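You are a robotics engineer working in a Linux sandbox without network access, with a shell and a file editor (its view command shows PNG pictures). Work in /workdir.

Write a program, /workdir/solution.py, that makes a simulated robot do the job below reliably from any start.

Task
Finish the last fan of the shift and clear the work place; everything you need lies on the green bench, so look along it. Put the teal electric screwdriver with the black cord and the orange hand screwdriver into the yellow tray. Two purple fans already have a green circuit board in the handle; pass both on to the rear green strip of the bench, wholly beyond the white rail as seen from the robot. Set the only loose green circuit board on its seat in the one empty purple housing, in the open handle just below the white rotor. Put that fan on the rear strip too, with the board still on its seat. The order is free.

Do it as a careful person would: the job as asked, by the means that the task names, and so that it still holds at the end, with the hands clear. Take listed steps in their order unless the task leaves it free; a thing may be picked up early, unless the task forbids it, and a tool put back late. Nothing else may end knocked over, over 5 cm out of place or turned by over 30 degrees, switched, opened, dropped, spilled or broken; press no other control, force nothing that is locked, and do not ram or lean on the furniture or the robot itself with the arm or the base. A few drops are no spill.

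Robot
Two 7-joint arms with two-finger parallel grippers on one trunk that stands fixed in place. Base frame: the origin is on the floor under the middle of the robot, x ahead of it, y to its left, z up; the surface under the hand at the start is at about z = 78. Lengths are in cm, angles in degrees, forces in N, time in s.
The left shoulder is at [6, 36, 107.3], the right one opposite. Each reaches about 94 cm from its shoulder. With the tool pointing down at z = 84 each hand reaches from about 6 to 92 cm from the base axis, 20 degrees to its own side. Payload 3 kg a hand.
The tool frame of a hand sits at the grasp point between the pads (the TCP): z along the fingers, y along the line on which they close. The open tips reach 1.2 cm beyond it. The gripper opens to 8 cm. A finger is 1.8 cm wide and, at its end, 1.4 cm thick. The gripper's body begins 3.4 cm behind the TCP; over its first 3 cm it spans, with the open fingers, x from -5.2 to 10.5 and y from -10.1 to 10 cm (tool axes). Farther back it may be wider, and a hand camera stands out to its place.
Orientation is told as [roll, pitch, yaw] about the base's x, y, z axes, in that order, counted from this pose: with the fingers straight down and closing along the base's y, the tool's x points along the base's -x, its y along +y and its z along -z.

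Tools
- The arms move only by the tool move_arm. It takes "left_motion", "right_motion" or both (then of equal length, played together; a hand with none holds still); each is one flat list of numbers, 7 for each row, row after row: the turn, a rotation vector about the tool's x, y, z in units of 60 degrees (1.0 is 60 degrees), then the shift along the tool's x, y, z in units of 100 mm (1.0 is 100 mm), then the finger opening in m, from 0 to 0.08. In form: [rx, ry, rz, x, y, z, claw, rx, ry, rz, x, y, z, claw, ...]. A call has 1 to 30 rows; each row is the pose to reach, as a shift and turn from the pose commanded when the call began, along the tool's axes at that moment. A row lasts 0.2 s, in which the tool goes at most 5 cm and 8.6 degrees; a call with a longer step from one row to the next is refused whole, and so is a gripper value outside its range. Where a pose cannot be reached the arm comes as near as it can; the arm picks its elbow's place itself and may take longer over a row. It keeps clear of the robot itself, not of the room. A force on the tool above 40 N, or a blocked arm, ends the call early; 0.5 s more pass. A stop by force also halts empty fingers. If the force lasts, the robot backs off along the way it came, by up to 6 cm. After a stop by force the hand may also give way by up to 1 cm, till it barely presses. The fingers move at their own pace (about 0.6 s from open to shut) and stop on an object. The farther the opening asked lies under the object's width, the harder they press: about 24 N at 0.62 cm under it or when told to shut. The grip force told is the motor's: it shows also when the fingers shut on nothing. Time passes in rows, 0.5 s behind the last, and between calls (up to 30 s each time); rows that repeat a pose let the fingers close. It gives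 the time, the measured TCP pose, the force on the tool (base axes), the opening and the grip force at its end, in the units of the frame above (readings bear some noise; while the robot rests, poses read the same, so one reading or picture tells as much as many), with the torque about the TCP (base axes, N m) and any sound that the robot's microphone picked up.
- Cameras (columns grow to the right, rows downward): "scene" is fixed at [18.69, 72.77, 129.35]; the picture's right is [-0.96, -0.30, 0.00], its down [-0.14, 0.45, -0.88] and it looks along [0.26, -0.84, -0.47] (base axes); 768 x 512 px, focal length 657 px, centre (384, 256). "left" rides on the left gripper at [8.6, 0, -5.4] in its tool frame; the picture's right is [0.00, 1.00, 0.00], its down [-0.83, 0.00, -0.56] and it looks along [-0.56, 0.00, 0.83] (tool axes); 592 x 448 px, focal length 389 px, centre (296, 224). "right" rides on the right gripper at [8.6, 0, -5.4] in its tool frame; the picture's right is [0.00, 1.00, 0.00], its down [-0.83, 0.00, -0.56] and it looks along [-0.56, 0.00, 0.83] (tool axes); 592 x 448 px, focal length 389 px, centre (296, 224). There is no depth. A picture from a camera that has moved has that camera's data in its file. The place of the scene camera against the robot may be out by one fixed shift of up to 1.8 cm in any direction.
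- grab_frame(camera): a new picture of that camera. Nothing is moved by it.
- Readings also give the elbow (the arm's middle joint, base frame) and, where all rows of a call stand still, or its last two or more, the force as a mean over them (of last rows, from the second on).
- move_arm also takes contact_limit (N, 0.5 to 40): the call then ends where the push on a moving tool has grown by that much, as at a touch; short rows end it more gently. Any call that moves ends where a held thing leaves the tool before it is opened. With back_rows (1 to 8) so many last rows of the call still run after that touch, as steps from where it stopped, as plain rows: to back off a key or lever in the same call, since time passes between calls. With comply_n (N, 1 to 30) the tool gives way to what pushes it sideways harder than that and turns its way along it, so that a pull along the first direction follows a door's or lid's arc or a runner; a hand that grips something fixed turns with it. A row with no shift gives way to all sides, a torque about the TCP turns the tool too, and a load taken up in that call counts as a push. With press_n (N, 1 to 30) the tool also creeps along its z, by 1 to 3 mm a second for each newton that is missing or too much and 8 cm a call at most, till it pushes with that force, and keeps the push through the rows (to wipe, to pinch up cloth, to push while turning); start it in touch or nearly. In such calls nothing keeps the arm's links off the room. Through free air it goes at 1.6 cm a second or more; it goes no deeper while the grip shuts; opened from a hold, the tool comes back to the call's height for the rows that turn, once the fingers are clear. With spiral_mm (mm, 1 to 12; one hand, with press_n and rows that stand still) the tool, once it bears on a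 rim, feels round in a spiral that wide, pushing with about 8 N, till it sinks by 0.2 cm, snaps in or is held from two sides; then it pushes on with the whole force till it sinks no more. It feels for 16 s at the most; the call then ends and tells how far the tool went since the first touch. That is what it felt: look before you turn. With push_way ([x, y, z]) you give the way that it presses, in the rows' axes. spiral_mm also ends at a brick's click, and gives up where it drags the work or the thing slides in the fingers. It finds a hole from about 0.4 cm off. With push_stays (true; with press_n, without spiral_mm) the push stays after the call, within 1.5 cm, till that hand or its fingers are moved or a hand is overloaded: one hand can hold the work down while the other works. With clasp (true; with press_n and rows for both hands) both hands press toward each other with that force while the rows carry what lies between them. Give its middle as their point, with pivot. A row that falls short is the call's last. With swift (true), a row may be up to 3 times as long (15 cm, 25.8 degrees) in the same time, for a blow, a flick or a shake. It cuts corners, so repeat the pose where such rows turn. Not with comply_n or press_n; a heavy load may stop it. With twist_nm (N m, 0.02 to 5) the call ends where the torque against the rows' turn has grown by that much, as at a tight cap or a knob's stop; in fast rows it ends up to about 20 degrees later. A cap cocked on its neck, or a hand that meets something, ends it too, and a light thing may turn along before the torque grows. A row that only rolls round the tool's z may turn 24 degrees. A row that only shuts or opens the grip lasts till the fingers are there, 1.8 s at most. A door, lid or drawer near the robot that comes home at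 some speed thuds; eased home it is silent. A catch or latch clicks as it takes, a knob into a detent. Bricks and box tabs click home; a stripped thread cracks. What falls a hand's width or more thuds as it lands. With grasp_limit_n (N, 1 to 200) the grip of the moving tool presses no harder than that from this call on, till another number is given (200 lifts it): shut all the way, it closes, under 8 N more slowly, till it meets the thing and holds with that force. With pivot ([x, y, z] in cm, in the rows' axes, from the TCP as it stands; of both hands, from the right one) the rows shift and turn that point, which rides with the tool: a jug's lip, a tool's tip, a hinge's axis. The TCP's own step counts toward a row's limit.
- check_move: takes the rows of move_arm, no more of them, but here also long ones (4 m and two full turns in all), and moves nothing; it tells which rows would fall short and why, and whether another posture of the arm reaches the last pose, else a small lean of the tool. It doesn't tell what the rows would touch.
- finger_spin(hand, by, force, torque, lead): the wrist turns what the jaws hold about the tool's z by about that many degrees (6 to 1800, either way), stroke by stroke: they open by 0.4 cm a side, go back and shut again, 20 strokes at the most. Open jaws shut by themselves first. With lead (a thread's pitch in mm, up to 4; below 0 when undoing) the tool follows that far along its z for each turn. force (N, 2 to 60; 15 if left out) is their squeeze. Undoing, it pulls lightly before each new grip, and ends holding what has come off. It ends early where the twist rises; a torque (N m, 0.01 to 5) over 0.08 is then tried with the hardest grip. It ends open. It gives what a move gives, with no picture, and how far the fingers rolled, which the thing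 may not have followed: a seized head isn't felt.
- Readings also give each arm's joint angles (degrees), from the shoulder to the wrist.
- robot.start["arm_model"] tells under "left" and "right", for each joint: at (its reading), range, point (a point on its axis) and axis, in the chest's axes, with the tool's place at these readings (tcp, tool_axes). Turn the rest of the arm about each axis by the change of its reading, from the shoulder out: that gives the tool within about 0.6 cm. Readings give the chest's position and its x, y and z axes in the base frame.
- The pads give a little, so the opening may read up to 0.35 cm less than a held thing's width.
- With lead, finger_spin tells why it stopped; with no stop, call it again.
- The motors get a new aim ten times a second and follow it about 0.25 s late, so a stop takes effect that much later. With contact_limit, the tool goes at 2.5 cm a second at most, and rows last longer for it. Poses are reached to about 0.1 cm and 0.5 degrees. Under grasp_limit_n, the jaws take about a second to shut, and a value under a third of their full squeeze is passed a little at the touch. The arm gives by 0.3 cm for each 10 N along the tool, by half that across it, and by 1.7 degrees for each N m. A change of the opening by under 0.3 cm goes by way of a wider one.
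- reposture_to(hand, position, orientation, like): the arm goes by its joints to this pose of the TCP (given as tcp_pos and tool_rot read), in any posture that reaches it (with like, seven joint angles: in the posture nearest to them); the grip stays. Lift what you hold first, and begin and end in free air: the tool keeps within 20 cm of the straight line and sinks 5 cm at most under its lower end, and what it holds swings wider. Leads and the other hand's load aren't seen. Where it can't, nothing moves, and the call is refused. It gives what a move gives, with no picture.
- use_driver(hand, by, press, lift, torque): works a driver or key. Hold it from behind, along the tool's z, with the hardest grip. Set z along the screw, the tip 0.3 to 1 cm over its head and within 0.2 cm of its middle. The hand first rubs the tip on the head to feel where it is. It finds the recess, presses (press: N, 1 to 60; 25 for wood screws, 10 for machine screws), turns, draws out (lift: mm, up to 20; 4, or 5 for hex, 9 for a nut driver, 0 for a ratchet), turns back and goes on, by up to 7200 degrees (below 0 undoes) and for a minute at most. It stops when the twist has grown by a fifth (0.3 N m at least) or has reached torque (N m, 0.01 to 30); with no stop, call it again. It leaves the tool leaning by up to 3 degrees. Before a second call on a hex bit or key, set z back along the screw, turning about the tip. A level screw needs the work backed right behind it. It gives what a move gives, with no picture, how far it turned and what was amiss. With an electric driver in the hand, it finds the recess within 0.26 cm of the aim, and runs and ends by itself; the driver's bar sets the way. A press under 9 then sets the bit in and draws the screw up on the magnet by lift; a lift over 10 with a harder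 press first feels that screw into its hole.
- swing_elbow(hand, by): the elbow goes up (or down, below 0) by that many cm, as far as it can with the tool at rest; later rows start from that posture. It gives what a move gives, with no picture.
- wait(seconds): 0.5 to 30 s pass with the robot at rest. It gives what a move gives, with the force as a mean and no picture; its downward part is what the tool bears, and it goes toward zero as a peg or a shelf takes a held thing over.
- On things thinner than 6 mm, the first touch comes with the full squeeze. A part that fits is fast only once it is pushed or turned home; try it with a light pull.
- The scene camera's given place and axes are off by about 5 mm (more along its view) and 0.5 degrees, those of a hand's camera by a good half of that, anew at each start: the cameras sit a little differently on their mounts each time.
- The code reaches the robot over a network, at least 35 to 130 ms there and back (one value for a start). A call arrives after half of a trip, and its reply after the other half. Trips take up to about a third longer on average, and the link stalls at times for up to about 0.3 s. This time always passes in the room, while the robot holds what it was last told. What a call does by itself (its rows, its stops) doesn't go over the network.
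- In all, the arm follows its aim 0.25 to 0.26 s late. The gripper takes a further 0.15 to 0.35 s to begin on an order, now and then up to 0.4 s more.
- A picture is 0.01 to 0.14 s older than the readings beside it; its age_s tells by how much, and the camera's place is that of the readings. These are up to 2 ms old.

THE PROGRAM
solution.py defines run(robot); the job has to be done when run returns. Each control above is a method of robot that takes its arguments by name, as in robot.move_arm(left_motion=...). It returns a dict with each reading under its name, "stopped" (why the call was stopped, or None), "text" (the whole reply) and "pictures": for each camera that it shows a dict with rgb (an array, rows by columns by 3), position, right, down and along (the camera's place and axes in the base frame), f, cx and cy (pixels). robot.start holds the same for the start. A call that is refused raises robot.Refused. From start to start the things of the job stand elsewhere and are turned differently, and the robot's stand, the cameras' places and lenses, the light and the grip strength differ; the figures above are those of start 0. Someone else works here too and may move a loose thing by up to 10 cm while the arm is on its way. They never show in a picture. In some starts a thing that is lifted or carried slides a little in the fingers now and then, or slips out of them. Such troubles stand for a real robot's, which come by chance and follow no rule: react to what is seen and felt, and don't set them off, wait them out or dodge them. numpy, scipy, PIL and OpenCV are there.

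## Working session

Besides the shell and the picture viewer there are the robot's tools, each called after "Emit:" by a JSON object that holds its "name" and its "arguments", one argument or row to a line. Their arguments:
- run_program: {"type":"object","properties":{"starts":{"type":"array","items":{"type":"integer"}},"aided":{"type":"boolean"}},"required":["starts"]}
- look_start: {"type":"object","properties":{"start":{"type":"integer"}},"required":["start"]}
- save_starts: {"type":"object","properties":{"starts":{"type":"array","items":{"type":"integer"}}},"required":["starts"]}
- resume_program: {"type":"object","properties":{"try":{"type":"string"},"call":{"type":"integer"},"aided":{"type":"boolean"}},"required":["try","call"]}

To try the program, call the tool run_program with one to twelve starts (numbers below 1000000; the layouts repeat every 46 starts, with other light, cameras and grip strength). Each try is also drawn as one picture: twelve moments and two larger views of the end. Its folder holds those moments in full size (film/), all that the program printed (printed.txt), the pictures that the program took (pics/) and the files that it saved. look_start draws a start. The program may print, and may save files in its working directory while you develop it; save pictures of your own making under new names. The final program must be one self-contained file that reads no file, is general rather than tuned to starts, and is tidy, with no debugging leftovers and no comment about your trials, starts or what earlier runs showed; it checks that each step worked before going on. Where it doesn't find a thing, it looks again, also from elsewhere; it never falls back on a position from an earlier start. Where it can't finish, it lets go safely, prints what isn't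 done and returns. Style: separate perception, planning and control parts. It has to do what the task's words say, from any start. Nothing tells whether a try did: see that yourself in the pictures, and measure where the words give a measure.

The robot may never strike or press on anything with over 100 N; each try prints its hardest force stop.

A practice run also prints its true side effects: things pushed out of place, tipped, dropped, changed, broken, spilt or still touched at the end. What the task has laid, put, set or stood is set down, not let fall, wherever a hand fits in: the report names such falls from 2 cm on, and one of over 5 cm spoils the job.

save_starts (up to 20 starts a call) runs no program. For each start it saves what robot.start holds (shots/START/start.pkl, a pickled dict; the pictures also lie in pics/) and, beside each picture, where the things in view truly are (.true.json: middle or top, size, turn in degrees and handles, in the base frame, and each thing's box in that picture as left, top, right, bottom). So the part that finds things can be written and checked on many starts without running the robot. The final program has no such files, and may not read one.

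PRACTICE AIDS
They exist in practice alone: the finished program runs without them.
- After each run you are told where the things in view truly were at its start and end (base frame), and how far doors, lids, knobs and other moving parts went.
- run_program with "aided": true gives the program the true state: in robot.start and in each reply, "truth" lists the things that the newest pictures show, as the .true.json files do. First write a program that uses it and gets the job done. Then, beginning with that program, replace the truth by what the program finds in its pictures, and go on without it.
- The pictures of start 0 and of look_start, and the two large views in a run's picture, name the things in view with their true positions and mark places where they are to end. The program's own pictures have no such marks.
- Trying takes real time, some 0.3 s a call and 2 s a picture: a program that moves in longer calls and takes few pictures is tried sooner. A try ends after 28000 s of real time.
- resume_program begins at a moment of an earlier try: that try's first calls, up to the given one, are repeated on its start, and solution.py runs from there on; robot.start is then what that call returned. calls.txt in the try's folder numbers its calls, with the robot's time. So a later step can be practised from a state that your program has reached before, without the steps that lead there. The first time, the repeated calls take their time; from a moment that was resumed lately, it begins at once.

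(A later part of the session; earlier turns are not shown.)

```bash
cd /workdir; cat src/d_plan* src/d2_plan*
```

```text
# ----------------------------------------------------------------------------------------------
# Planning
# ----------------------------------------------------------------------------------------------

class Kinematics:
    """One arm's reach, with its elbow up."""
    MARGINS = np.array([10.0, 10.0, 10.0, 6.0, 10.0, 10.0, 10.0])
    LEAST_ELBOW_BEND = 45.0
    WRIST = np.array([0.0, 0.0, 28.0])
    SHOULDER_RADIUS = 20.0

    def __init__(self, start, side):
        model = start["arm_model"][side]
        chest, axes = np.array(start["chest position"], float), np.array(start["chest axes"], float)
        self.side, self.sense = side, 1.0 if side == "right" else -1.0
        self.zero = np.array(model["at"], float)
        self.limits = np.array(model["range"], float)
        self.points = np.array(model["point"]) @ axes + chest
        self.axes = np.array(model["axis"]) @ axes
        self.tcp = np.array(model["tcp"]) @ axes + chest
        self.tool_axes = (np.array(model["tool_axes"]) @ axes).T
        self.shoulder, self.other_shoulder = self.points[0], self.points[0] * [1.0, -1.0, 1.0]

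    def chain(self, joints):
        """A point on each joint's axis, the axes, and the tool's place and axes."""
        turns = Rotation.from_rotvec(self.axes * (joints - self.zero)[:, None], degrees=True).as_matrix()
        rot, shift, points, axes = np.eye(3), np.zeros(3), [], []
        for point, axis, turn in zip(self.points, self.axes, turns):
            points.append(rot @ point + shift)
            axes.append(rot @ axis)
            shift = shift + rot @ (point - turn @ point)
            rot = rot @ turn
        return np.array(points), np.array(axes), rot @ self.tcp + shift, rot @ self.tool_axes

    def is_wound(self, joints, tool):
        """Whether the shoulder has turned over, or the elbow has sunk far under its planned place."""
        planned = self.inverse(tool)
        return planned is not None and (abs(joints[2]) > 65.0 or self.chain(planned)[0][3, 2] - self.chain(joints)[0][3, 2] > 7.0)

    def azimuth(self, pos):
        return np.degrees(np.arctan2(pos[1] - self.shoulder[1], pos[0] - self.shoulder[0]))

    def unwound(self, tool):
        """The same pose, with its yaw counted the way round that the last joint can go."""
        middle = self.azimuth(tool.pos) - self.sense * self.limits[6].mean()
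        return replace(tool, yaw=middle + wrap(tool.yaw - middle))

    def inverse(self, tool):
        azimuth, axes = self.azimuth(tool.pos), tool.tool_axes
        last = self.sense * (azimuth - self.unwound(tool).yaw)
        joints = np.array([self.sense * azimuth, 10.0, 0.0, 115.0, 0.0, 75.0, last])
        for _ in range(25):
            points, hinges, tcp, rot = self.chain(joints)
            error = np.r_[(tool.pos - tcp) / 30.0, Rotation.from_matrix(axes @ rot.T).as_rotvec()]
            if np.linalg.norm(error) < 2e-3:
                return joints
            jacobian = np.vstack([np.cross(hinges, tcp - points).T / 30.0, hinges.T])
            jacobian[:, 2] = 0.0
            step = jacobian.T @ np.linalg.solve(jacobian @ jacobian.T + 1e-3 * np.eye(6), error)
            joints = joints + np.degrees(step) * min(1.0, 0.4 / np.abs(step).max())
        return None

    def slack(self, *tools):
        """The least room, in degrees, that any joint has left at these poses; below 0 if out of reach."""
        least = np.inf
        for tool in tools:
            joints = self.inverse(tool)
            if joints is None or np.linalg.norm(tool.world(self.WRIST)[:2] - self.other_shoulder[:2]) < self.SHOULDER_RADIUS:
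                return -90.0
            room = np.minimum(joints - self.limits[:, 0], self.limits[:, 1] - joints) - self.MARGINS
            least = min(least, room.min(), joints[3] - self.LEAST_ELBOW_BEND)
            if least < 0:
                break
        return least

    def swing(self, start, goal, step, turn):
        """Poses from start to goal along which the joints turn evenly, and never sink below both ends."""
        first, last = self.inverse(start), self.inverse(goal)
        if first is None or last is None:
            return straight(start, goal, step, turn)
        floor, count = min(start.pos[2], goal.pos[2]), 1
        while True:
            places = [self.chain(first + (last - first) * k / count)[2:] for k in range(1, count)]
            poses = [Pose.of([*tcp[:2], max(tcp[2], floor)], axes @ TOOL_DOWN) for tcp, axes in places] + [goal]
            longest = max(max(distance(a, b) / step, turn_between(a, b) / turn) for a, b in zip([start] + poses, poses))
            longest = max(longest, abs(last[6] - first[6]) / count / 90.0)
            if longest <= 1.0:
                return poses
            count = int(count * longest) + 1


def straight(start, goal, step, turn):
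    """Evenly spaced poses on the straight line from start to goal."""
    change = Rotation.from_matrix(start.rot.T @ goal.rot).as_rotvec()
    count = int(max(distance(start, goal) / step, turn_between(start, goal) / turn)) + 1
    return [Pose.of(start.pos + (goal.pos - start.pos) * k / count, start.rot @ Rotation.from_rotvec(change * k / count).as_matrix())
            for k in range(1, count + 1)]


def viewpoint(target, span, yaw, slant=0.0):
    """The tool pose whose camera looks at a point, slant degrees off the vertical."""
    tool = pose(0, 0, 0, yaw, CAMERA_LEAN - slant)
    return tool.shifted(np.asarray(target) - tool.tool_axes @ (CAMERA_OFFSET + CAMERA_AXIS * span))


def lift_needed(underside, tool, obstacles, beside, above):
    """How far the tool must rise till each point is that far beside or above every obstacle."""
    points = tool.world(underside[:, :3])
    over = gaps(points, obstacles) - underside[:, 3:] < beside
    return float(np.max((obstacles[:, 3] + above - points[:, 2:])[over], initial=0.0))


def board_by_corner(x, y, z, pitch, roll):
    """The board's pose in the fan's frame, told by its lower corner beside the USB socket."""
    return pose(x, y, z, 0.0, pitch, roll) @ pose(-1.61, 1.42, 0.1)


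def way(*steps):
    return [board_by_corner(*step) for step in steps]


# Two leads arch over the seat. The board dives between them, slides under one, and sidesteps the other.
WAY_IN = way((0.2, -2.0, 5.5, 30, 8), (0.2, -2.0, 3.8, 30, 8))
UNDER_LEAD = way((0.2, -2.0, 3.3, 30, 8), (0.75, -2.0, 3.13, 25, 8), (1.5, -2.05, 3.12, 20, 8))
PAST_LEAD = way((1.45, -2.1, 3.45, 18, 0), (1.45, -2.6, 3.5, 17, 0), (1.5, -2.6, 3.78, 12, 0), (2.15, -2.6, 3.78, 11, 0),
                (2.15, -2.6, 3.78, -4, 0))
OVER_WALL, OVER_SEAT = way((1.83, -2.12, 3.78, -5, 0), (1.83, -2.12, 3.55, 0, 0))
# From over the seat, its corner dips between the ribs and feels for one of them; then it is laid flat.
DIPPED, *WAY_DOWN = way((1.83, -2.08, 3.12, 3, 8), (1.86, -2.29, 3.12, 3, 8), (1.86, -2.28, 3.13, 0, 0), (1.83, -2.18, 3.13, 0, 0))


@dataclass(frozen=True)
class Transfer:
    side: str
    grip: Grip
    goal: Pose


class Planner:
    """Chooses hands, grips, places and paths."""
    RAIL_MARGIN = 3.0

    def __init__(self, reaches, bench):
        self.reaches, self.bench = reaches, bench
        self.failures = Counter()
        self.missed = {side: [] for side in reaches}

    def forget_failures(self, thing):
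        self.failures = Counter({key: count for key, count in self.failures.items() if key[0] is not thing})

    def can_stand(self, side, tool, gap, obstacles, slack=0.0):
        return (lift_needed(hand_underside(gap), tool, obstacles, 0.3, 0.3) == 0.0
                and all(distance(tool, missed) > 4.0 or turn_between(tool, missed) > 25.0 for missed in self.missed[side])
                and self.reaches[side].slack(tool, tool.at_height(max(tool.pos[2], TRAVEL_Z))) > slack)

    def viewpoint(self, sides, target, span, yaw, slant):
        """The hand and pose that come nearest to the view asked for."""
        obstacles = self.bench.obstacles()
        for more_slant, slack in ((0.0, 8.0), (0.0, 0.0), (15.0, 0.0), (30.0, 0.0)):
            for side in sides:
                for turn in (0, 20, -20, 40, -40, 60, -60, 90, -90, 120, -120, 150, -150, 180):
                    tool = viewpoint(target, span, yaw + turn, slant + more_slant)
                    if self.can_stand(side, tool.raised(-1.0), WIDE_OPEN, obstacles, slack):
                        return side, tool
        return None, None

    def holds(self, thing, grips, slack=0.0):
        """The hands and grips that can take a thing from where it lies, be that on the open fan."""
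        obstacles = self.bench.obstacles(thing, self.bench.open_fan if self.bench.is_on_fan(thing) else None)
        return [(side, grip) for side in self.reaches for grip in grips
                if self.can_stand(side, thing.pose @ grip.pose, grip.opening, obstacles, slack)]

    def carry_path(self, side, thing, grip, start, end, bow=0.0):
        """Tool poses from above start to above end, bowed to one side, each no higher than it has to be; None if out of reach."""
        reach = self.reaches[side]
        start, end = reach.unwound(replace(start, pitch=end.pitch, roll=end.roll)), reach.unwound(end)
        count = int(max(np.hypot(distance(start, end), np.pi * bow) / 1.9, abs(end.yaw - start.yaw) / 4.0)) + 2
        low, aside = min(start.pos[2], end.pos[2]), np.cross(UP, end.pos - start.pos)
        bows = np.outer(np.sin(np.linspace(0.0, np.pi, count)), aside * bow / max(np.linalg.norm(aside), 1e-6))
        path = [pose(*values).shifted(shift).at_height(low) for values, shift in zip(np.linspace(start.values, end.values, count), bows)]
        load = np.c_[grip.pose.local(thing.model.underside[:, :3]), thing.model.underside[:, 3]]
        underside = np.vstack([hand_underside(grip.width), load])
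        whole_bench = [0.0, 0.0, np.inf, BENCH_Z + thing.model.carry_height - 0.6]
        obstacles = np.vstack([self.bench.obstacles(thing), whole_bench])
        lifts = ndimage.maximum_filter1d([lift_needed(underside, tool, obstacles, 0.6, 0.6) for tool in path], 5)
        path = [tool.raised(lift) for tool, lift in zip(path, lifts)]
        return path if reach.slack(*path[::4]) > (3.0 if bow else -3.0) else None

    def safest_path(self, side, thing, grip, start, end):
        """The carry path that passes over other things least, and stays well on the bench; None if out of reach."""
        def risk(path):
            centres = np.array([(tool @ grip.pose.inverse()).pos for tool in path])
            room = self.bench.room(centres)
            near_edge = np.sum(room < min(room[0], room[-1], 8.0) - 1.0)
            lifted = np.sum(centres[:, 2] > BENCH_Z + thing.model.rest.pos[2] + thing.model.carry_height + 0.7)
            return 0.15 * len(path) + lifted + 2.0 * near_edge

        paths = [self.carry_path(side, thing, grip, start, end, bow) for bow in (0.0, -6.0, 6.0, -12.0, 12.0, -19.0, 19.0)]
        return min(filter(None, paths), key=risk, default=None)

    def transfer(self, thing, grips, goals, serves=lambda: True, slack=0.0):
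        """The shortest, lowest way to bring a thing to a goal at which serves() holds; None if there is none."""
        def effort(goal):
            return 0.1 * distance(start, goal) + 0.02 * abs(wrap(goal.yaw - start.yaw))

        def is_useful(goal):
            with thing.supposed_at(goal):
                return serves()

        start, obstacles = thing.pose, self.bench.obstacles(thing)
        holds = [(side, grip) for side, grip in self.holds(thing, grips, slack) if self.failures[thing, side, grip] < 2]
        best, least = None, np.inf
        for goal in sorted(goals, key=effort) if holds else ():
            if effort(goal) + 2.0 * thing.model.carry_height + grips[0].pose.pos[2] > least:
                break
            fitting = [(side, grip) for side, grip in holds if self.can_stand(side, goal @ grip.pose, grip.opening, obstacles, slack)]
            for side, grip in fitting if fitting and is_useful(goal) else ():
                path = self.carry_path(side, thing, grip, start @ grip.pose, goal @ grip.pose)
                if path:
                    lift = np.array([tool.pos[2] for tool in path]) - (goal @ grip.pose).pos[2]
                    cost = (effort(goal) + lift.max() + lift.mean() + 0.02 * abs(path[-1].yaw - path[0].yaw)
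                            + grip.pose.pos[2] + 5.0 * self.failures[thing, side, grip])
                    if cost < least:
                        best, least = Transfer(side, grip, goal), cost
        return best

    def relocation(self, thing, serves=lambda: True):
        """A transfer to a bare place at which serves() holds."""
        spots = self.work_spots(thing)
        return next(filter(None, (self.transfer(thing, grips, spots, serves) for grips in thing.model.grips)), None)

    def vacant(self, thing, spots, margin):
        """Those spots at which the thing keeps a margin from all others."""
        obstacles = self.bench.obstacles(thing)
        return [spot for spot, discs in zip(spots, map(thing.discs_at, spots))
                if (gaps(discs, obstacles) - discs[:, 2:3]).min(initial=np.inf) > margin]

    def bare(self, thing, spots, margin):
        """Those spots at which the thing lies on bare bench, with a margin from all others."""
        return self.vacant(thing, [spot for spot, discs in zip(spots, map(thing.discs_at, spots))
                                   if (self.bench.room(discs) - discs[:, 2]).min() > 0.6 * margin], margin)

    def tray_layouts(self):
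        """The layouts in which the cord leads away from the robot; first the one that turns its screwdriver least."""
        tray, electric = self.bench.tray.pose, self.bench.drivers[1].pose
        layouts = [{model: tray.turned(turn) @ spot for model, spot in layout.items()} for layout in TRAY_LAYOUTS for turn in (0, 180)]
        return sorted((layout for layout in layouts if layout[ELECTRIC].rot[0, 0] < 0.0),
                      key=lambda layout: turn_between(layout[ELECTRIC], electric or tray))

    def tray_spots(self, driver):
        """A screwdriver's place in the tray or, should the other one be in the way, places near it."""
        spots = [layout[driver.model] for layout in self.tray_layouts()]
        nearby = [spot @ pose(x, y, 0.0, turn) for spot in spots for x in (-0.7, 0.0, 0.7) for y in range(-3, 4) for turn in range(-12, 13, 4)]
        return self.vacant(driver, spots, 0.8)[:1] or self.vacant(driver, nearby, 0.3)

    def rear_spots(self, fan):
        spots = [self.bench.rail @ pose(0.0, y, 0.0, yaw) for y in np.arange(-50.0, 50.0, 2.0) for yaw in np.arange(0.0, 360.0, 30.0)]
        spots = [spot.shifted(self.bench.rail.rot[:, 0] * (self.RAIL_MARGIN - self.bench.past_rail(fan.discs_at(spot)).min()))
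                 for spot in spots]
        return self.bare(fan, spots, 2.5)

    def work_spots(self, thing):
        """Bare places on the robot's side of the rail."""
        steps = np.arange(-45.0, 45.1, 3.0)
        points = np.array([(x, y) for x in steps for y in steps]) + thing.pose.pos[:2]
        spots = [pose(x, y, BENCH_Z, thing.pose.yaw + turn) @ thing.model.rest
                 for x, y in points[self.bench.room(points) > 1.0] for turn in (0, 30, -30, 75, -75, 180)]
        return self.bare(thing, [spot for spot in spots if self.bench.short_of_rail(thing.discs_at(spot)).min() > 2.0], 1.5)

    def delivery(self, thing, goals):
        """A transfer to one of the goals or, if no good grip allows one, to a place from which one can be made."""
        best, *others = thing.model.grips
        return goals and (self.transfer(thing, best, goals) or self.transfer(thing, others[0], goals)
                          or self.relocation(thing, lambda: self.transfer(thing, best, goals, slack=3.0)))

    def seating_sides(self, slack=0.0):
        """The hands that can take the board and seat it in the open fan, as both lie."""
        board, fan, grip = self.bench.board, self.bench.open_fan, SOCKET_GRIPS[0]
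        if self.bench.touches_rail(fan.discs[:1]):
            return []
        obstacles = self.bench.obstacles(board, fan)
        tools = [fan.pose @ step @ grip.pose for step in (WAY_IN[0], UNDER_LEAD[0], PAST_LEAD[-2], DIPPED, WAY_DOWN[-1])]
        return [side for side, _ in self.holds(board, [grip], slack)
                if all(self.can_stand(side, tool, grip.opening, obstacles, slack) for tool in tools)
                and self.carry_path(side, board, grip, board.pose @ grip.pose, tools[0])]

    def seating_aid(self):
        """The thing to move, and its transfer, so that one hand can then seat the board, or the board be moved."""
        board, fan = self.bench.board, self.bench.open_fan
        with fan.supposed_at(None):
            board_lies_well = self.holds(board, SOCKET_GRIPS[:1], 3.0)
        if board_lies_well:
            return fan, self.relocation(fan, lambda: self.seating_sides(3.0))
        if self.holds(board, BOARD.grips[0]):
            return board, self.relocation(board, lambda: self.holds(board, SOCKET_GRIPS[:1], 5.0))
        return fan, self.relocation(fan, lambda: self.holds(board, BOARD.grips[0], 3.0))
```

```bash
cd /workdir; cat src/e_control*
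```

```text
# ----------------------------------------------------------------------------------------------
# Control
# ----------------------------------------------------------------------------------------------

class Trouble(Exception):
    """A step did not go as planned."""


class Slipped(Trouble):
    """The held thing left the fingers."""


class Touched(Trouble):
    """The hand met something."""


class FellShort(Trouble):
    """The arm's posture kept it from a pose."""


class Arm:
    """Moves one hand, and keeps track of where it was told to be (aim) and where it is (tool)."""
    ROWS_A_CALL = 20
    TOUCH = 5.0
    FREE_Z = BENCH_Z + 24.0

    def __init__(self, robot, side):
        self.robot, self.side = robot, side
        self.kinematics = Kinematics(robot.start, side)
        self.mount, self.mount_support = np.zeros(6), 0.0
        self.opening, self.held_width = WIDE_OPEN, 0.0
        self.read(robot.start)
        self.aim = self.tool

    def read(self, reply):
        roll, pitch, yaw = reply[f"{self.side}_tool_rot"]
        self.tool = pose(*reply[f"{self.side}_tcp_pos"], yaw, pitch, roll)
        self.width = reply[f"{self.side}_gripper_width"]
        self.force = float(np.linalg.norm(reply[f"{self.side}_wrist_force"]))
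        self.joints = np.array(reply[f"{self.side}_joint angles"], float)
        return reply

    def order(self, control, **arguments):
        try:
            return self.read(control(**arguments))["stopped"] or ""
        except self.robot.Refused as refusal:
            raise Trouble(f"a move was refused: {refusal}") from refusal

    def picture(self):
        """A new view; until the camera is well calibrated, its sight of the open fingers serves for that too."""
        picture = self.robot.grab_frame(camera=self.side)["pictures"][self.side]
        if self.mount_support < 0.92 and self.width > WIDE_OPEN - 0.05:
            mount, support = mount_from_fingers(picture, self.tool)
            if support > self.mount_support:
                self.mount[:], self.mount_support = mount, support
        return View(picture, self.tool, self.width, self.mount)

    def play(self, poses, **limits):
        """Run through poses that lie one row apart."""
        for first in range(0, len(poses), self.ROWS_A_CALL):
            part, axes, rows = poses[first:first + self.ROWS_A_CALL], self.aim.tool_axes, []
            for tool in part:
                turn = Rotation.from_matrix(axes.T @ tool.tool_axes).as_rotvec(degrees=True)
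                rows += [*(turn / 60.0), *((tool.pos - self.aim.pos) @ axes / 10.0), self.opening / 100.0]
            stopped = self.order(self.robot.move_arm, **{f"{self.side}_motion": [float(v) for v in rows]}, **limits)
            arrived = not stopped and distance(self.tool, part[-1]) < 1.0 and turn_between(self.tool, part[-1]) < 5.0
            self.aim = part[-1] if arrived else self.tool
            if "left the tool" in stopped or self.width < 0.5 * self.held_width - 0.05:
                self.held_width = 0.0
                raise Slipped("the held thing left the fingers")
            if stopped:
                raise Touched(stopped)
            if not arrived:
                raise FellShort(f"the {self.side} arm fell short")

    def move(self, *goals, step=4.0, turn=7.5, **limits):
        """Go through the goals in straight lines."""
        poses = [self.aim]
        for goal in goals:
            poses += straight(poses[-1], goal, step, turn)
        self.play(poses[1:], **limits)

    def swing(self, goal, step=4.0, turn=7.5):
        """Rise over all things, swing over to above the goal, and sink to it."""
        start, end = (tool.at_height(max(tool.pos[2], TRAVEL_Z)) for tool in (self.aim, goal))
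        self.play(straight(self.aim, start, step, turn) + self.kinematics.swing(start, end, step, turn)
                  + straight(end, goal, step, turn))

    def travel(self, goal):
        """Bring the empty hand to a pose, with the arm in about the posture that the plans count on."""
        with suppress(FellShort):
            self.swing(goal)
            if not self.kinematics.is_wound(self.joints, goal):
                return
        with suppress(Trouble):
            self.unwind(goal.at_height(max(goal.pos[2], self.FREE_Z)))
        self.swing(goal)

    def unwind(self, goal):
        """Rise into free air and go to a pose by the joints, in the posture that the plans count on."""
        joints = self.kinematics.inverse(goal)
        if joints is not None:
            with suppress(FellShort):
                self.move(self.aim.at_height(max(self.aim.pos[2], self.FREE_Z)))
            self.order(self.robot.reposture_to, hand=self.side, position=goal.pos.tolist(),
                       orientation=[float(goal.roll), float(goal.pitch), float(goal.yaw)], like=joints.tolist())
            self.aim = self.tool

    def settle(self, goal, within=0.06, tries=3):
        """Take out what is left between the measured pose and the goal."""
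        for _ in range(tries):
            if distance(self.tool, goal) < within and turn_between(self.tool, goal) < 10.0 * within:
                return
            if self.force > self.TOUCH:
                raise Touched("the hand bears on something")
            turned = goal.rot @ self.tool.rot.T @ self.aim.rot
            self.play([Pose.of(self.aim.pos + goal.pos - self.tool.pos, turned)] * 2)

    def fingers(self, opening, force=200):
        """Open or shut the fingers and wait till they stand."""
        self.opening = opening
        for _ in range(4):
            before = self.width
            self.play([self.aim] * 4, grasp_limit_n=force)
            if min(abs(self.width - opening), abs(self.width - before)) < 0.1:
                return

    def take(self, tool, grip):
        """Sink from above onto a grip and shut the fingers."""
        self.move(tool.backed(0.45), contact_limit=self.TOUCH)
        self.settle(tool.backed(0.45))
        self.move(tool, step=0.15)
        self.settle(tool)
        self.fingers(0.0, grip.force)
        if abs(self.width - grip.width) > 0.28 * grip.width:
            raise Trouble(f"the fingers met {self.width:.1f} cm instead of {grip.width:.1f} cm")
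        self.held_width = self.width

    def carry(self, path):
        self.move(path[0], step=1.0, turn=4.5)
        self.move(*path[1:], step=2.0, turn=4.5)

    def set_down(self, tool, leeway):
        """Sink till the held thing rests, let go and rise clear of it; it may rest leeway cm higher than planned."""
        with suppress(Touched):
            self.move(tool, contact_limit=self.TOUCH)
        if self.tool.pos[2] - tool.pos[2] > leeway:
            raise Touched("the held thing met something on its way down")
        self.release()

    def release(self, by=RELEASE):
        self.held_width = 0.0
        self.fingers(min(WIDE_OPEN, self.width + by))
        self.move(self.aim.raised(3.0), step=0.5)
```

```bash
cd /workdir; cat src/f_job*
```

```text
# ----------------------------------------------------------------------------------------------
# The job
# ----------------------------------------------------------------------------------------------

class Unseen(Trouble):
    """A picture does not show what it should."""


class Impasse(Trouble):
    """A chore cannot go on as things lie."""


class Job:
    """Each chore looks first, does the next thing that is missing, and is done only when a look shows it."""
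    ROUNDS, TRIES, SEATINGS = 4, 7, 3
    HOVER = 5.0
    # Tool poses of the left hand from which the bench is surveyed; the right hand mirrors them.
    TOURS = (((40, 44, 116, 0, 20), (40, 13, 116, 0, 20), (62, 25, 112, 0, 0)),
             ((50, 52, 112, 15, 30), (34, 28, 110, 0, 25), (50, 4, 110, -15, 30), (70, 12, 110, -15, 10)))
    PARKED = (42, 58, 112, 0, 0)

    def __init__(self, robot):
        self.arms = {side: Arm(robot, side) for side in ("right", "left")}
        self.bench = Bench()
        self.planner = Planner({side: arm.kinematics for side, arm in self.arms.items()}, self.bench)
        self.busy = self.arms["right"]
        self.load = self.hold = None
        self.finely_calibrated = set()
        self.seatings, self.board_in_place = 0, False
        self.done = {}

    @staticmethod
    def mirrored(side, station):
        sense = 1 if side == "left" else -1
        return pose(*np.multiply(station, (1, sense, 1, sense, 1)))

    def park(self):
        self.busy.opening = WIDE_OPEN
        self.busy.travel(self.mirrored(self.busy.side, self.PARKED))

    def use(self, side):
        """One hand works at a time, with the other out of its way."""
        if side != self.busy.side:
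            self.park()
            self.busy = self.arms[side]
        return self.busy

    def tour(self, stations):
        views = []
        for side in sorted(self.arms, key=lambda side: side != self.busy.side):
            arm = self.use(side)
            arm.opening = WIDE_OPEN
            for station in stations:
                with suppress(FellShort):
                    arm.travel(self.mirrored(side, station))
                views.append(arm.picture())
        return views

    def look(self, target, span, yaw, slant=0.0, side=None):
        sides = [side] if side else sorted(self.arms, key=lambda side: side != self.busy.side)
        for _ in range(3):
            side, tool = self.planner.viewpoint(sides, target, span, yaw, slant)
            if side is None:
                break
            arm = self.use(side)
            arm.opening = WIDE_OPEN
            try:
                arm.travel(tool)
                return arm.picture()
            except FellShort:
                self.planner.missed[side].append(tool)
        raise Impasse("no camera gets a view of it")

    def guesses(self, thing):
        """Where a thing may lie: where it last was, then what a wider look shows, then what whole tours show."""
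        if thing.pose is not None:
            last = thing.pose
            yield last
            yield from self.bench.candidates(thing, [self.look(last.pos, 36.0, self.busy.aim.yaw)])
        for stations in self.TOURS:
            yield from self.bench.candidates(thing, self.tour(stations))

    def find(self, thing, side=None):
        """Look closely at a thing, to know its pose; gives that view."""
        model = thing.model
        for guess in self.guesses(thing):
            yaw = guess.yaw + (90.0 if thing in self.bench.drivers else 0.0)
            yaw += 180.0 * (model is BOARD or abs(wrap(yaw - self.busy.aim.yaw)) > 90.0)
            view = self.look(thing.middle_at(guess), model.span, yaw, side=side)
            fit = self.bench.fit_near(thing, view, guess)
            if fit and thing in self.bench.drivers and self.bench.may_lean(thing, fit.pose):
                slanted = [self.look(thing.middle_at(fit.pose), model.span, yaw + turn, 25.0) for turn in (0.0, 180.0)]
                fit = fit_leaning_driver(model, [view, *slanted], fit.pose)
            if fit and fit.support > model.least_support:
                thing.pose = fit.pose
                return view
        thing.pose = None
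        raise Impasse(f"the {model.name} is nowhere to be seen")

    def survey(self):
        bench, views = self.bench, []
        self.use("left")
        for stations in self.TOURS:
            views += self.tour(stations)
            bench.read(views)
            if bench.rail and all(thing.pose for thing in (*bench.large, bench.board)):
                break
        if bench.rail is None:
            raise Impasse("the white rail is nowhere to be seen")
        scores = [emptiness(self.find(fan), fan.pose) for fan in bench.fans]
        bench.open_fan = bench.fans[int(np.argmax(scores))]
        with suppress(Impasse):
            self.find(bench.board)
        return True

    def pick(self, thing, side, grip):
        arm, tool = self.use(side), thing.pose @ grip.pose
        arm.opening = grip.opening
        try:
            arm.travel(tool.backed(self.HOVER))
            if not thing.still_in(arm.picture()):
                raise Trouble(f"the {thing.model.name} is no longer where it was")
            arm.take(tool, grip)
        except Trouble:
            self.planner.failures[thing, side, grip] += 1
            raise
        self.load = (thing, grip, tool)
        self.planner.forget_failures(thing)
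        return arm

    def carry(self, end, clearance=0.0):
        thing, grip, _ = self.load
        path = self.planner.safest_path(self.busy.side, thing, grip, self.busy.aim, end)
        if path is None:
            raise Trouble(f"the {thing.model.name} cannot be carried there")
        first, *rest = (tool.raised(clearance) for tool in path)
        self.busy.carry([first.at_height(max(first.pos[2], self.busy.aim.pos[2])), *rest])

    def put_down(self, tool, leeway=np.inf):
        thing, grip, _ = self.load
        self.busy.set_down(tool, leeway)
        thing.pose, self.load = tool @ grip.pose.inverse(), None

    def bring(self, thing, transfer):
        if not transfer:
            raise Impasse(f"no hand has a way to move the {thing.model.name}")
        self.pick(thing, transfer.side, transfer.grip)
        self.carry(transfer.goal @ transfer.grip.pose)
        self.put_down(transfer.goal @ transfer.grip.pose, leeway=1.9)

    def give_back(self):
        """Put the load, which may hang askew by now, back where it came from or, failing that, down where it is."""
        origin = self.load[2]
        try:
            self.carry(origin, clearance=2.0)
        except Slipped:
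            raise
        except Trouble:
            origin = self.busy.aim.at_height(origin.pos[2])
        self.put_down(origin)

    def recover(self, trouble):
        """Leave the hand empty, clear and in a good posture."""
        arm = self.busy
        if self.load and not isinstance(trouble, Slipped):
            with suppress(Trouble):
                self.give_back()
        if self.load:
            thing, grip, _ = self.load
            place, self.load = arm.tool @ grip.pose.inverse(), None
            thing.pose = pose(*place.pos[:2], BENCH_Z, place.yaw) @ thing.model.rest
        with suppress(Trouble):
            arm.release()
        if isinstance(trouble, FellShort):
            with suppress(Trouble):
                arm.unwind(self.mirrored(arm.side, self.PARKED))

    def stow(self, driver, other):
        """A screwdriver is stowed when it lies wholly in the tray, and leaves room there for the other."""
        bench, planner = self.bench, self.planner
        view = self.find(bench.tray)
        self.find(driver)
        for place in bench.candidates(other, [view])[:1]:
            if view.shows(other.discs_at(place)[:, [0, 1, 3]]).all() and not (other.pose and is_near(place, other.pose, 1.5, 10.0)):
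                other.pose = place
        if bench.in_tray(driver.discs) and (other.pose is None or bench.in_tray(other.discs) or planner.tray_spots(other)):
            return True
        self.bring(driver, planner.delivery(driver, planner.tray_spots(driver))
                   or (bench.may_lean(driver, driver.pose) and planner.relocation(driver)))
        return False

    def pass_on(self, fan):
        self.find(fan)
        if self.bench.past_rail(fan.discs).min() > 1.3:
            return True
        self.bring(fan, self.planner.delivery(fan, self.planner.rear_spots(fan)))
        return False

    def pass_on_last_fan(self):
        if not self.board_in_place:
            raise Impasse("its board is not seated")
        return self.pass_on(self.bench.open_fan)

    def calibrate_finely(self, side):
        """Views of the open fan from all sides correct a camera well enough for seating the board."""
        fan, arm = self.bench.open_fan, self.arms[side]
        if side in self.finely_calibrated:
            return
        views = [self.look(fan.pose.world([0.0, -0.5, 3.0]), 16.0, fan.pose.yaw + turn, slant, side)
                 for turn, slant in ((180, 0), (90, 25), (0, 0), (-90, 25))]
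        before = arm.mount.copy()
        fit = mount_from_fan(views, fan.pose)
        if fit.support < 0.7:
            arm.mount[:] = before
            raise Trouble("the views of the fan do not agree")
        fan.pose, arm.mount_support = fit.pose, 1.0
        self.finely_calibrated.add(side)

    def board_views(self, side):
        board = self.bench.board.pose
        return [self.look(board.pos, 14.0, board.yaw + turn, 35.0, side) for turn in (130.0, 230.0)]

    def measure_loose_board(self, side):
        board = self.bench.board
        fit = fit_tilted_board([self.find(board, side), *self.board_views(side)], board.pose)
        if fit.support < 0.6:
            raise Trouble("the views of the board do not agree")
        board.pose = fit.pose

    def look_into_fan(self):
        """A view of the open fan, and where the board lies on it, if it does."""
        board, fan = self.bench.board, self.bench.open_fan
        view = self.find(fan)
        place = board_on_fan(view, fan)
        for turn in (90.0, 180.0, 270.0):
            if place is None and (board.pose is None or gaps(board.pose.pos, fan.discs).min() < 0.5):
                view = self.look(fan.pose.world(SEAT.pos), BOARD.span, fan.pose.yaw + turn)
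                place = board_on_fan(view, fan)
        return view, place

    def measure_board_on_fan(self, top_view):
        """The poses of the open fan and of the board on it, from the same views."""
        board, fan = self.bench.board, self.bench.open_fan
        views = [top_view, *(self.look(board.pose.pos, 15.0, fan.pose.yaw + turn, 25.0) for turn in (90.0, 180.0))]
        fan.pose = fit_outline(FAN_SHELL, views, fan.pose, LEVEL).pose
        board.pose = fit_tilted_board(views, board.pose).pose

    def sight(self):
        """With the board held over the fan: measure both anew; gives the view and the board's pose in the fan's frame."""
        fan, view = self.bench.open_fan, self.busy.picture()
        hold, place = board_in_hand(view, self.hold), fan_under_hand(view, fan.pose)
        if hold is None or place is None:
            raise Unseen("the held board or the fan under it is not where it should be")
        self.hold, fan.pose = hold, place.at_height(max(place.pos[2], BENCH_Z - 0.05))
        return view, place.inverse() @ view.tool @ hold.inverse()

    def guide(self, places, step):
        """Take the held board through places in the fan's frame."""
        for place in places:
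            tool = self.bench.open_fan.pose @ place @ self.hold
            self.busy.move(tool, step=step, turn=2.0)
            self.busy.settle(tool, 0.05, 2)

    def follow(self, place, step):
        """Bring the held board to a place, and go after the fan as the leads push it away; gives the last sight."""
        for _ in range(3):
            self.guide([place], step)
            view, board = self.sight()
            if distance(board, place) < 0.18:
                break
        return view, board

    def dive(self):
        """Bring the held board from above the fan to under the motor's lead."""
        for place in WAY_IN:
            self.guide([place], 0.4)
            self.sight()
        self.load = None
        for lift in (0.0, -0.06, 0.06):
            *way_there, end = (place.raised(lift) for place in UNDER_LEAD)
            self.guide(way_there, 0.25)
            view, board = self.follow(end, 0.25)
            if lead_crosses(view, (self.bench.open_fan.pose @ board).world(BEHIND_SOCKET)):
                return

    def line_up(self):
        """Bring the held board to just over the seat; while it is off to one side, it stays above the wall."""
        for _ in range(6):
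            board = self.sight()[1]
            if is_near(board, OVER_SEAT, 0.1, 1.5):
                return
            self.guide([OVER_WALL if board.pos[0] - OVER_SEAT.pos[0] > 0.12 else OVER_SEAT], 0.1)

    def lower_onto_seat(self):
        """With the held board under the leads: line it up and lower it, till a look shows it between the ribs."""
        for attempt in range(4):
            with suppress(Touched, Unseen):
                if attempt:
                    self.guide([OVER_SEAT], 0.1)
                self.line_up()
                self.follow(DIPPED, 0.1)
                self.guide(WAY_DOWN, 0.1)
                if is_seated(self.sight()[1], gap=0.2):
                    return

    def seat_board(self, side, under_lead):
        board, fan, grip = self.bench.board, self.bench.open_fan, SOCKET_GRIPS[0]
        arm, self.hold = self.pick(board, side, grip), grip.pose
        arm.move(arm.aim.raised(0.3 if under_lead else 1.0), step=0.3)
        arm.fingers(0.0, 2.0 * grip.force)
        if under_lead:
            self.load = None
            self.sight()
        else:
            self.carry(fan.pose @ replace(WAY_IN[0], pitch=0.0, roll=0.0) @ self.hold)
            self.dive()
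        self.seatings, self.board_in_place = self.seatings + 1, False
        self.guide([*PAST_LEAD, OVER_WALL], 0.25)
        self.lower_onto_seat()
        arm.release(0.4)

    def fit_board(self):
        board, fan = self.bench.board, self.bench.open_fan
        view, on_fan = self.look_into_fan()
        self.board_in_place = False
        if on_fan:
            board.pose = on_fan
            self.measure_board_on_fan(view)
            self.board_in_place = is_over_seat(fan.pose.inverse() @ board.pose)
            if is_seated(fan.pose.inverse() @ board.pose):
                return True
            if self.board_in_place and self.seatings >= self.SEATINGS:
                raise Impasse("it lies over its seat, but not flat on it")
        else:
            self.find(board)
        sides = self.planner.seating_sides()
        if not sides:
            self.bring(*self.planner.seating_aid())
            return False
        side = min(sides, key=lambda side: (self.planner.failures[board, side, SOCKET_GRIPS[0]] // 2,
                                            side not in self.finely_calibrated, side != self.busy.side))
        if on_fan and (side != self.busy.side or side not in self.finely_calibrated):
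            self.calibrate_finely(side)
            self.use(side)
            return False
        self.calibrate_finely(side)
        if not on_fan:
            self.measure_loose_board(side)
        self.seat_board(side, distance(board.pose, fan.pose @ SEAT) < 1.0 and lead_crosses(view, board.pose.world(UNDER_MOTOR_LEAD)))
        return False

    def pursue(self, name, chore):
        """Repeat a chore till a look shows it done; tells whether it was done already."""
        self.done[name] = False
        for attempt in range(self.TRIES):
            try:
                if chore():
                    self.done[name] = True
                    return attempt == 0
            except Impasse as impasse:
                print(f"{name}: {impasse}")
                break
            except Trouble as trouble:
                print(f"{name}: {trouble}")
                self.recover(trouble)
        return False

    def chores(self):
        bench = self.bench
        finished = [fan for fan in bench.fans if fan is not bench.open_fan]
        finished.sort(key=lambda fan: -fan.pose.pos[1])
        return {
            "first finished fan onto the rear strip": lambda: self.pass_on(finished[0]),
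            "second finished fan onto the rear strip": lambda: self.pass_on(finished[1]),
            "board onto its seat": self.fit_board,
            "last fan onto the rear strip": self.pass_on_last_fan,
            "hand screwdriver into the tray": lambda: self.stow(*bench.drivers),
            "electric screwdriver into the tray": lambda: self.stow(*bench.drivers[::-1]),
        }

    def work(self):
        """Go round the chores till one whole round finds them all done."""
        self.pursue("survey of the bench, and with it the whole job", self.survey)
        chores = self.chores() if self.bench.open_fan else {}
        for _ in range(self.ROUNDS):
            if all([self.pursue(name, chore) for name, chore in chores.items()]):
                break
        try:
            self.park()
        except Trouble as trouble:
            self.recover(trouble)


def run(robot):
    job = Job(robot)
    job.work()
    left_over = [name for name, done in job.done.items() if not done]
    print("Not done: " + "; ".join(left_over) if left_over else "All done.")
```

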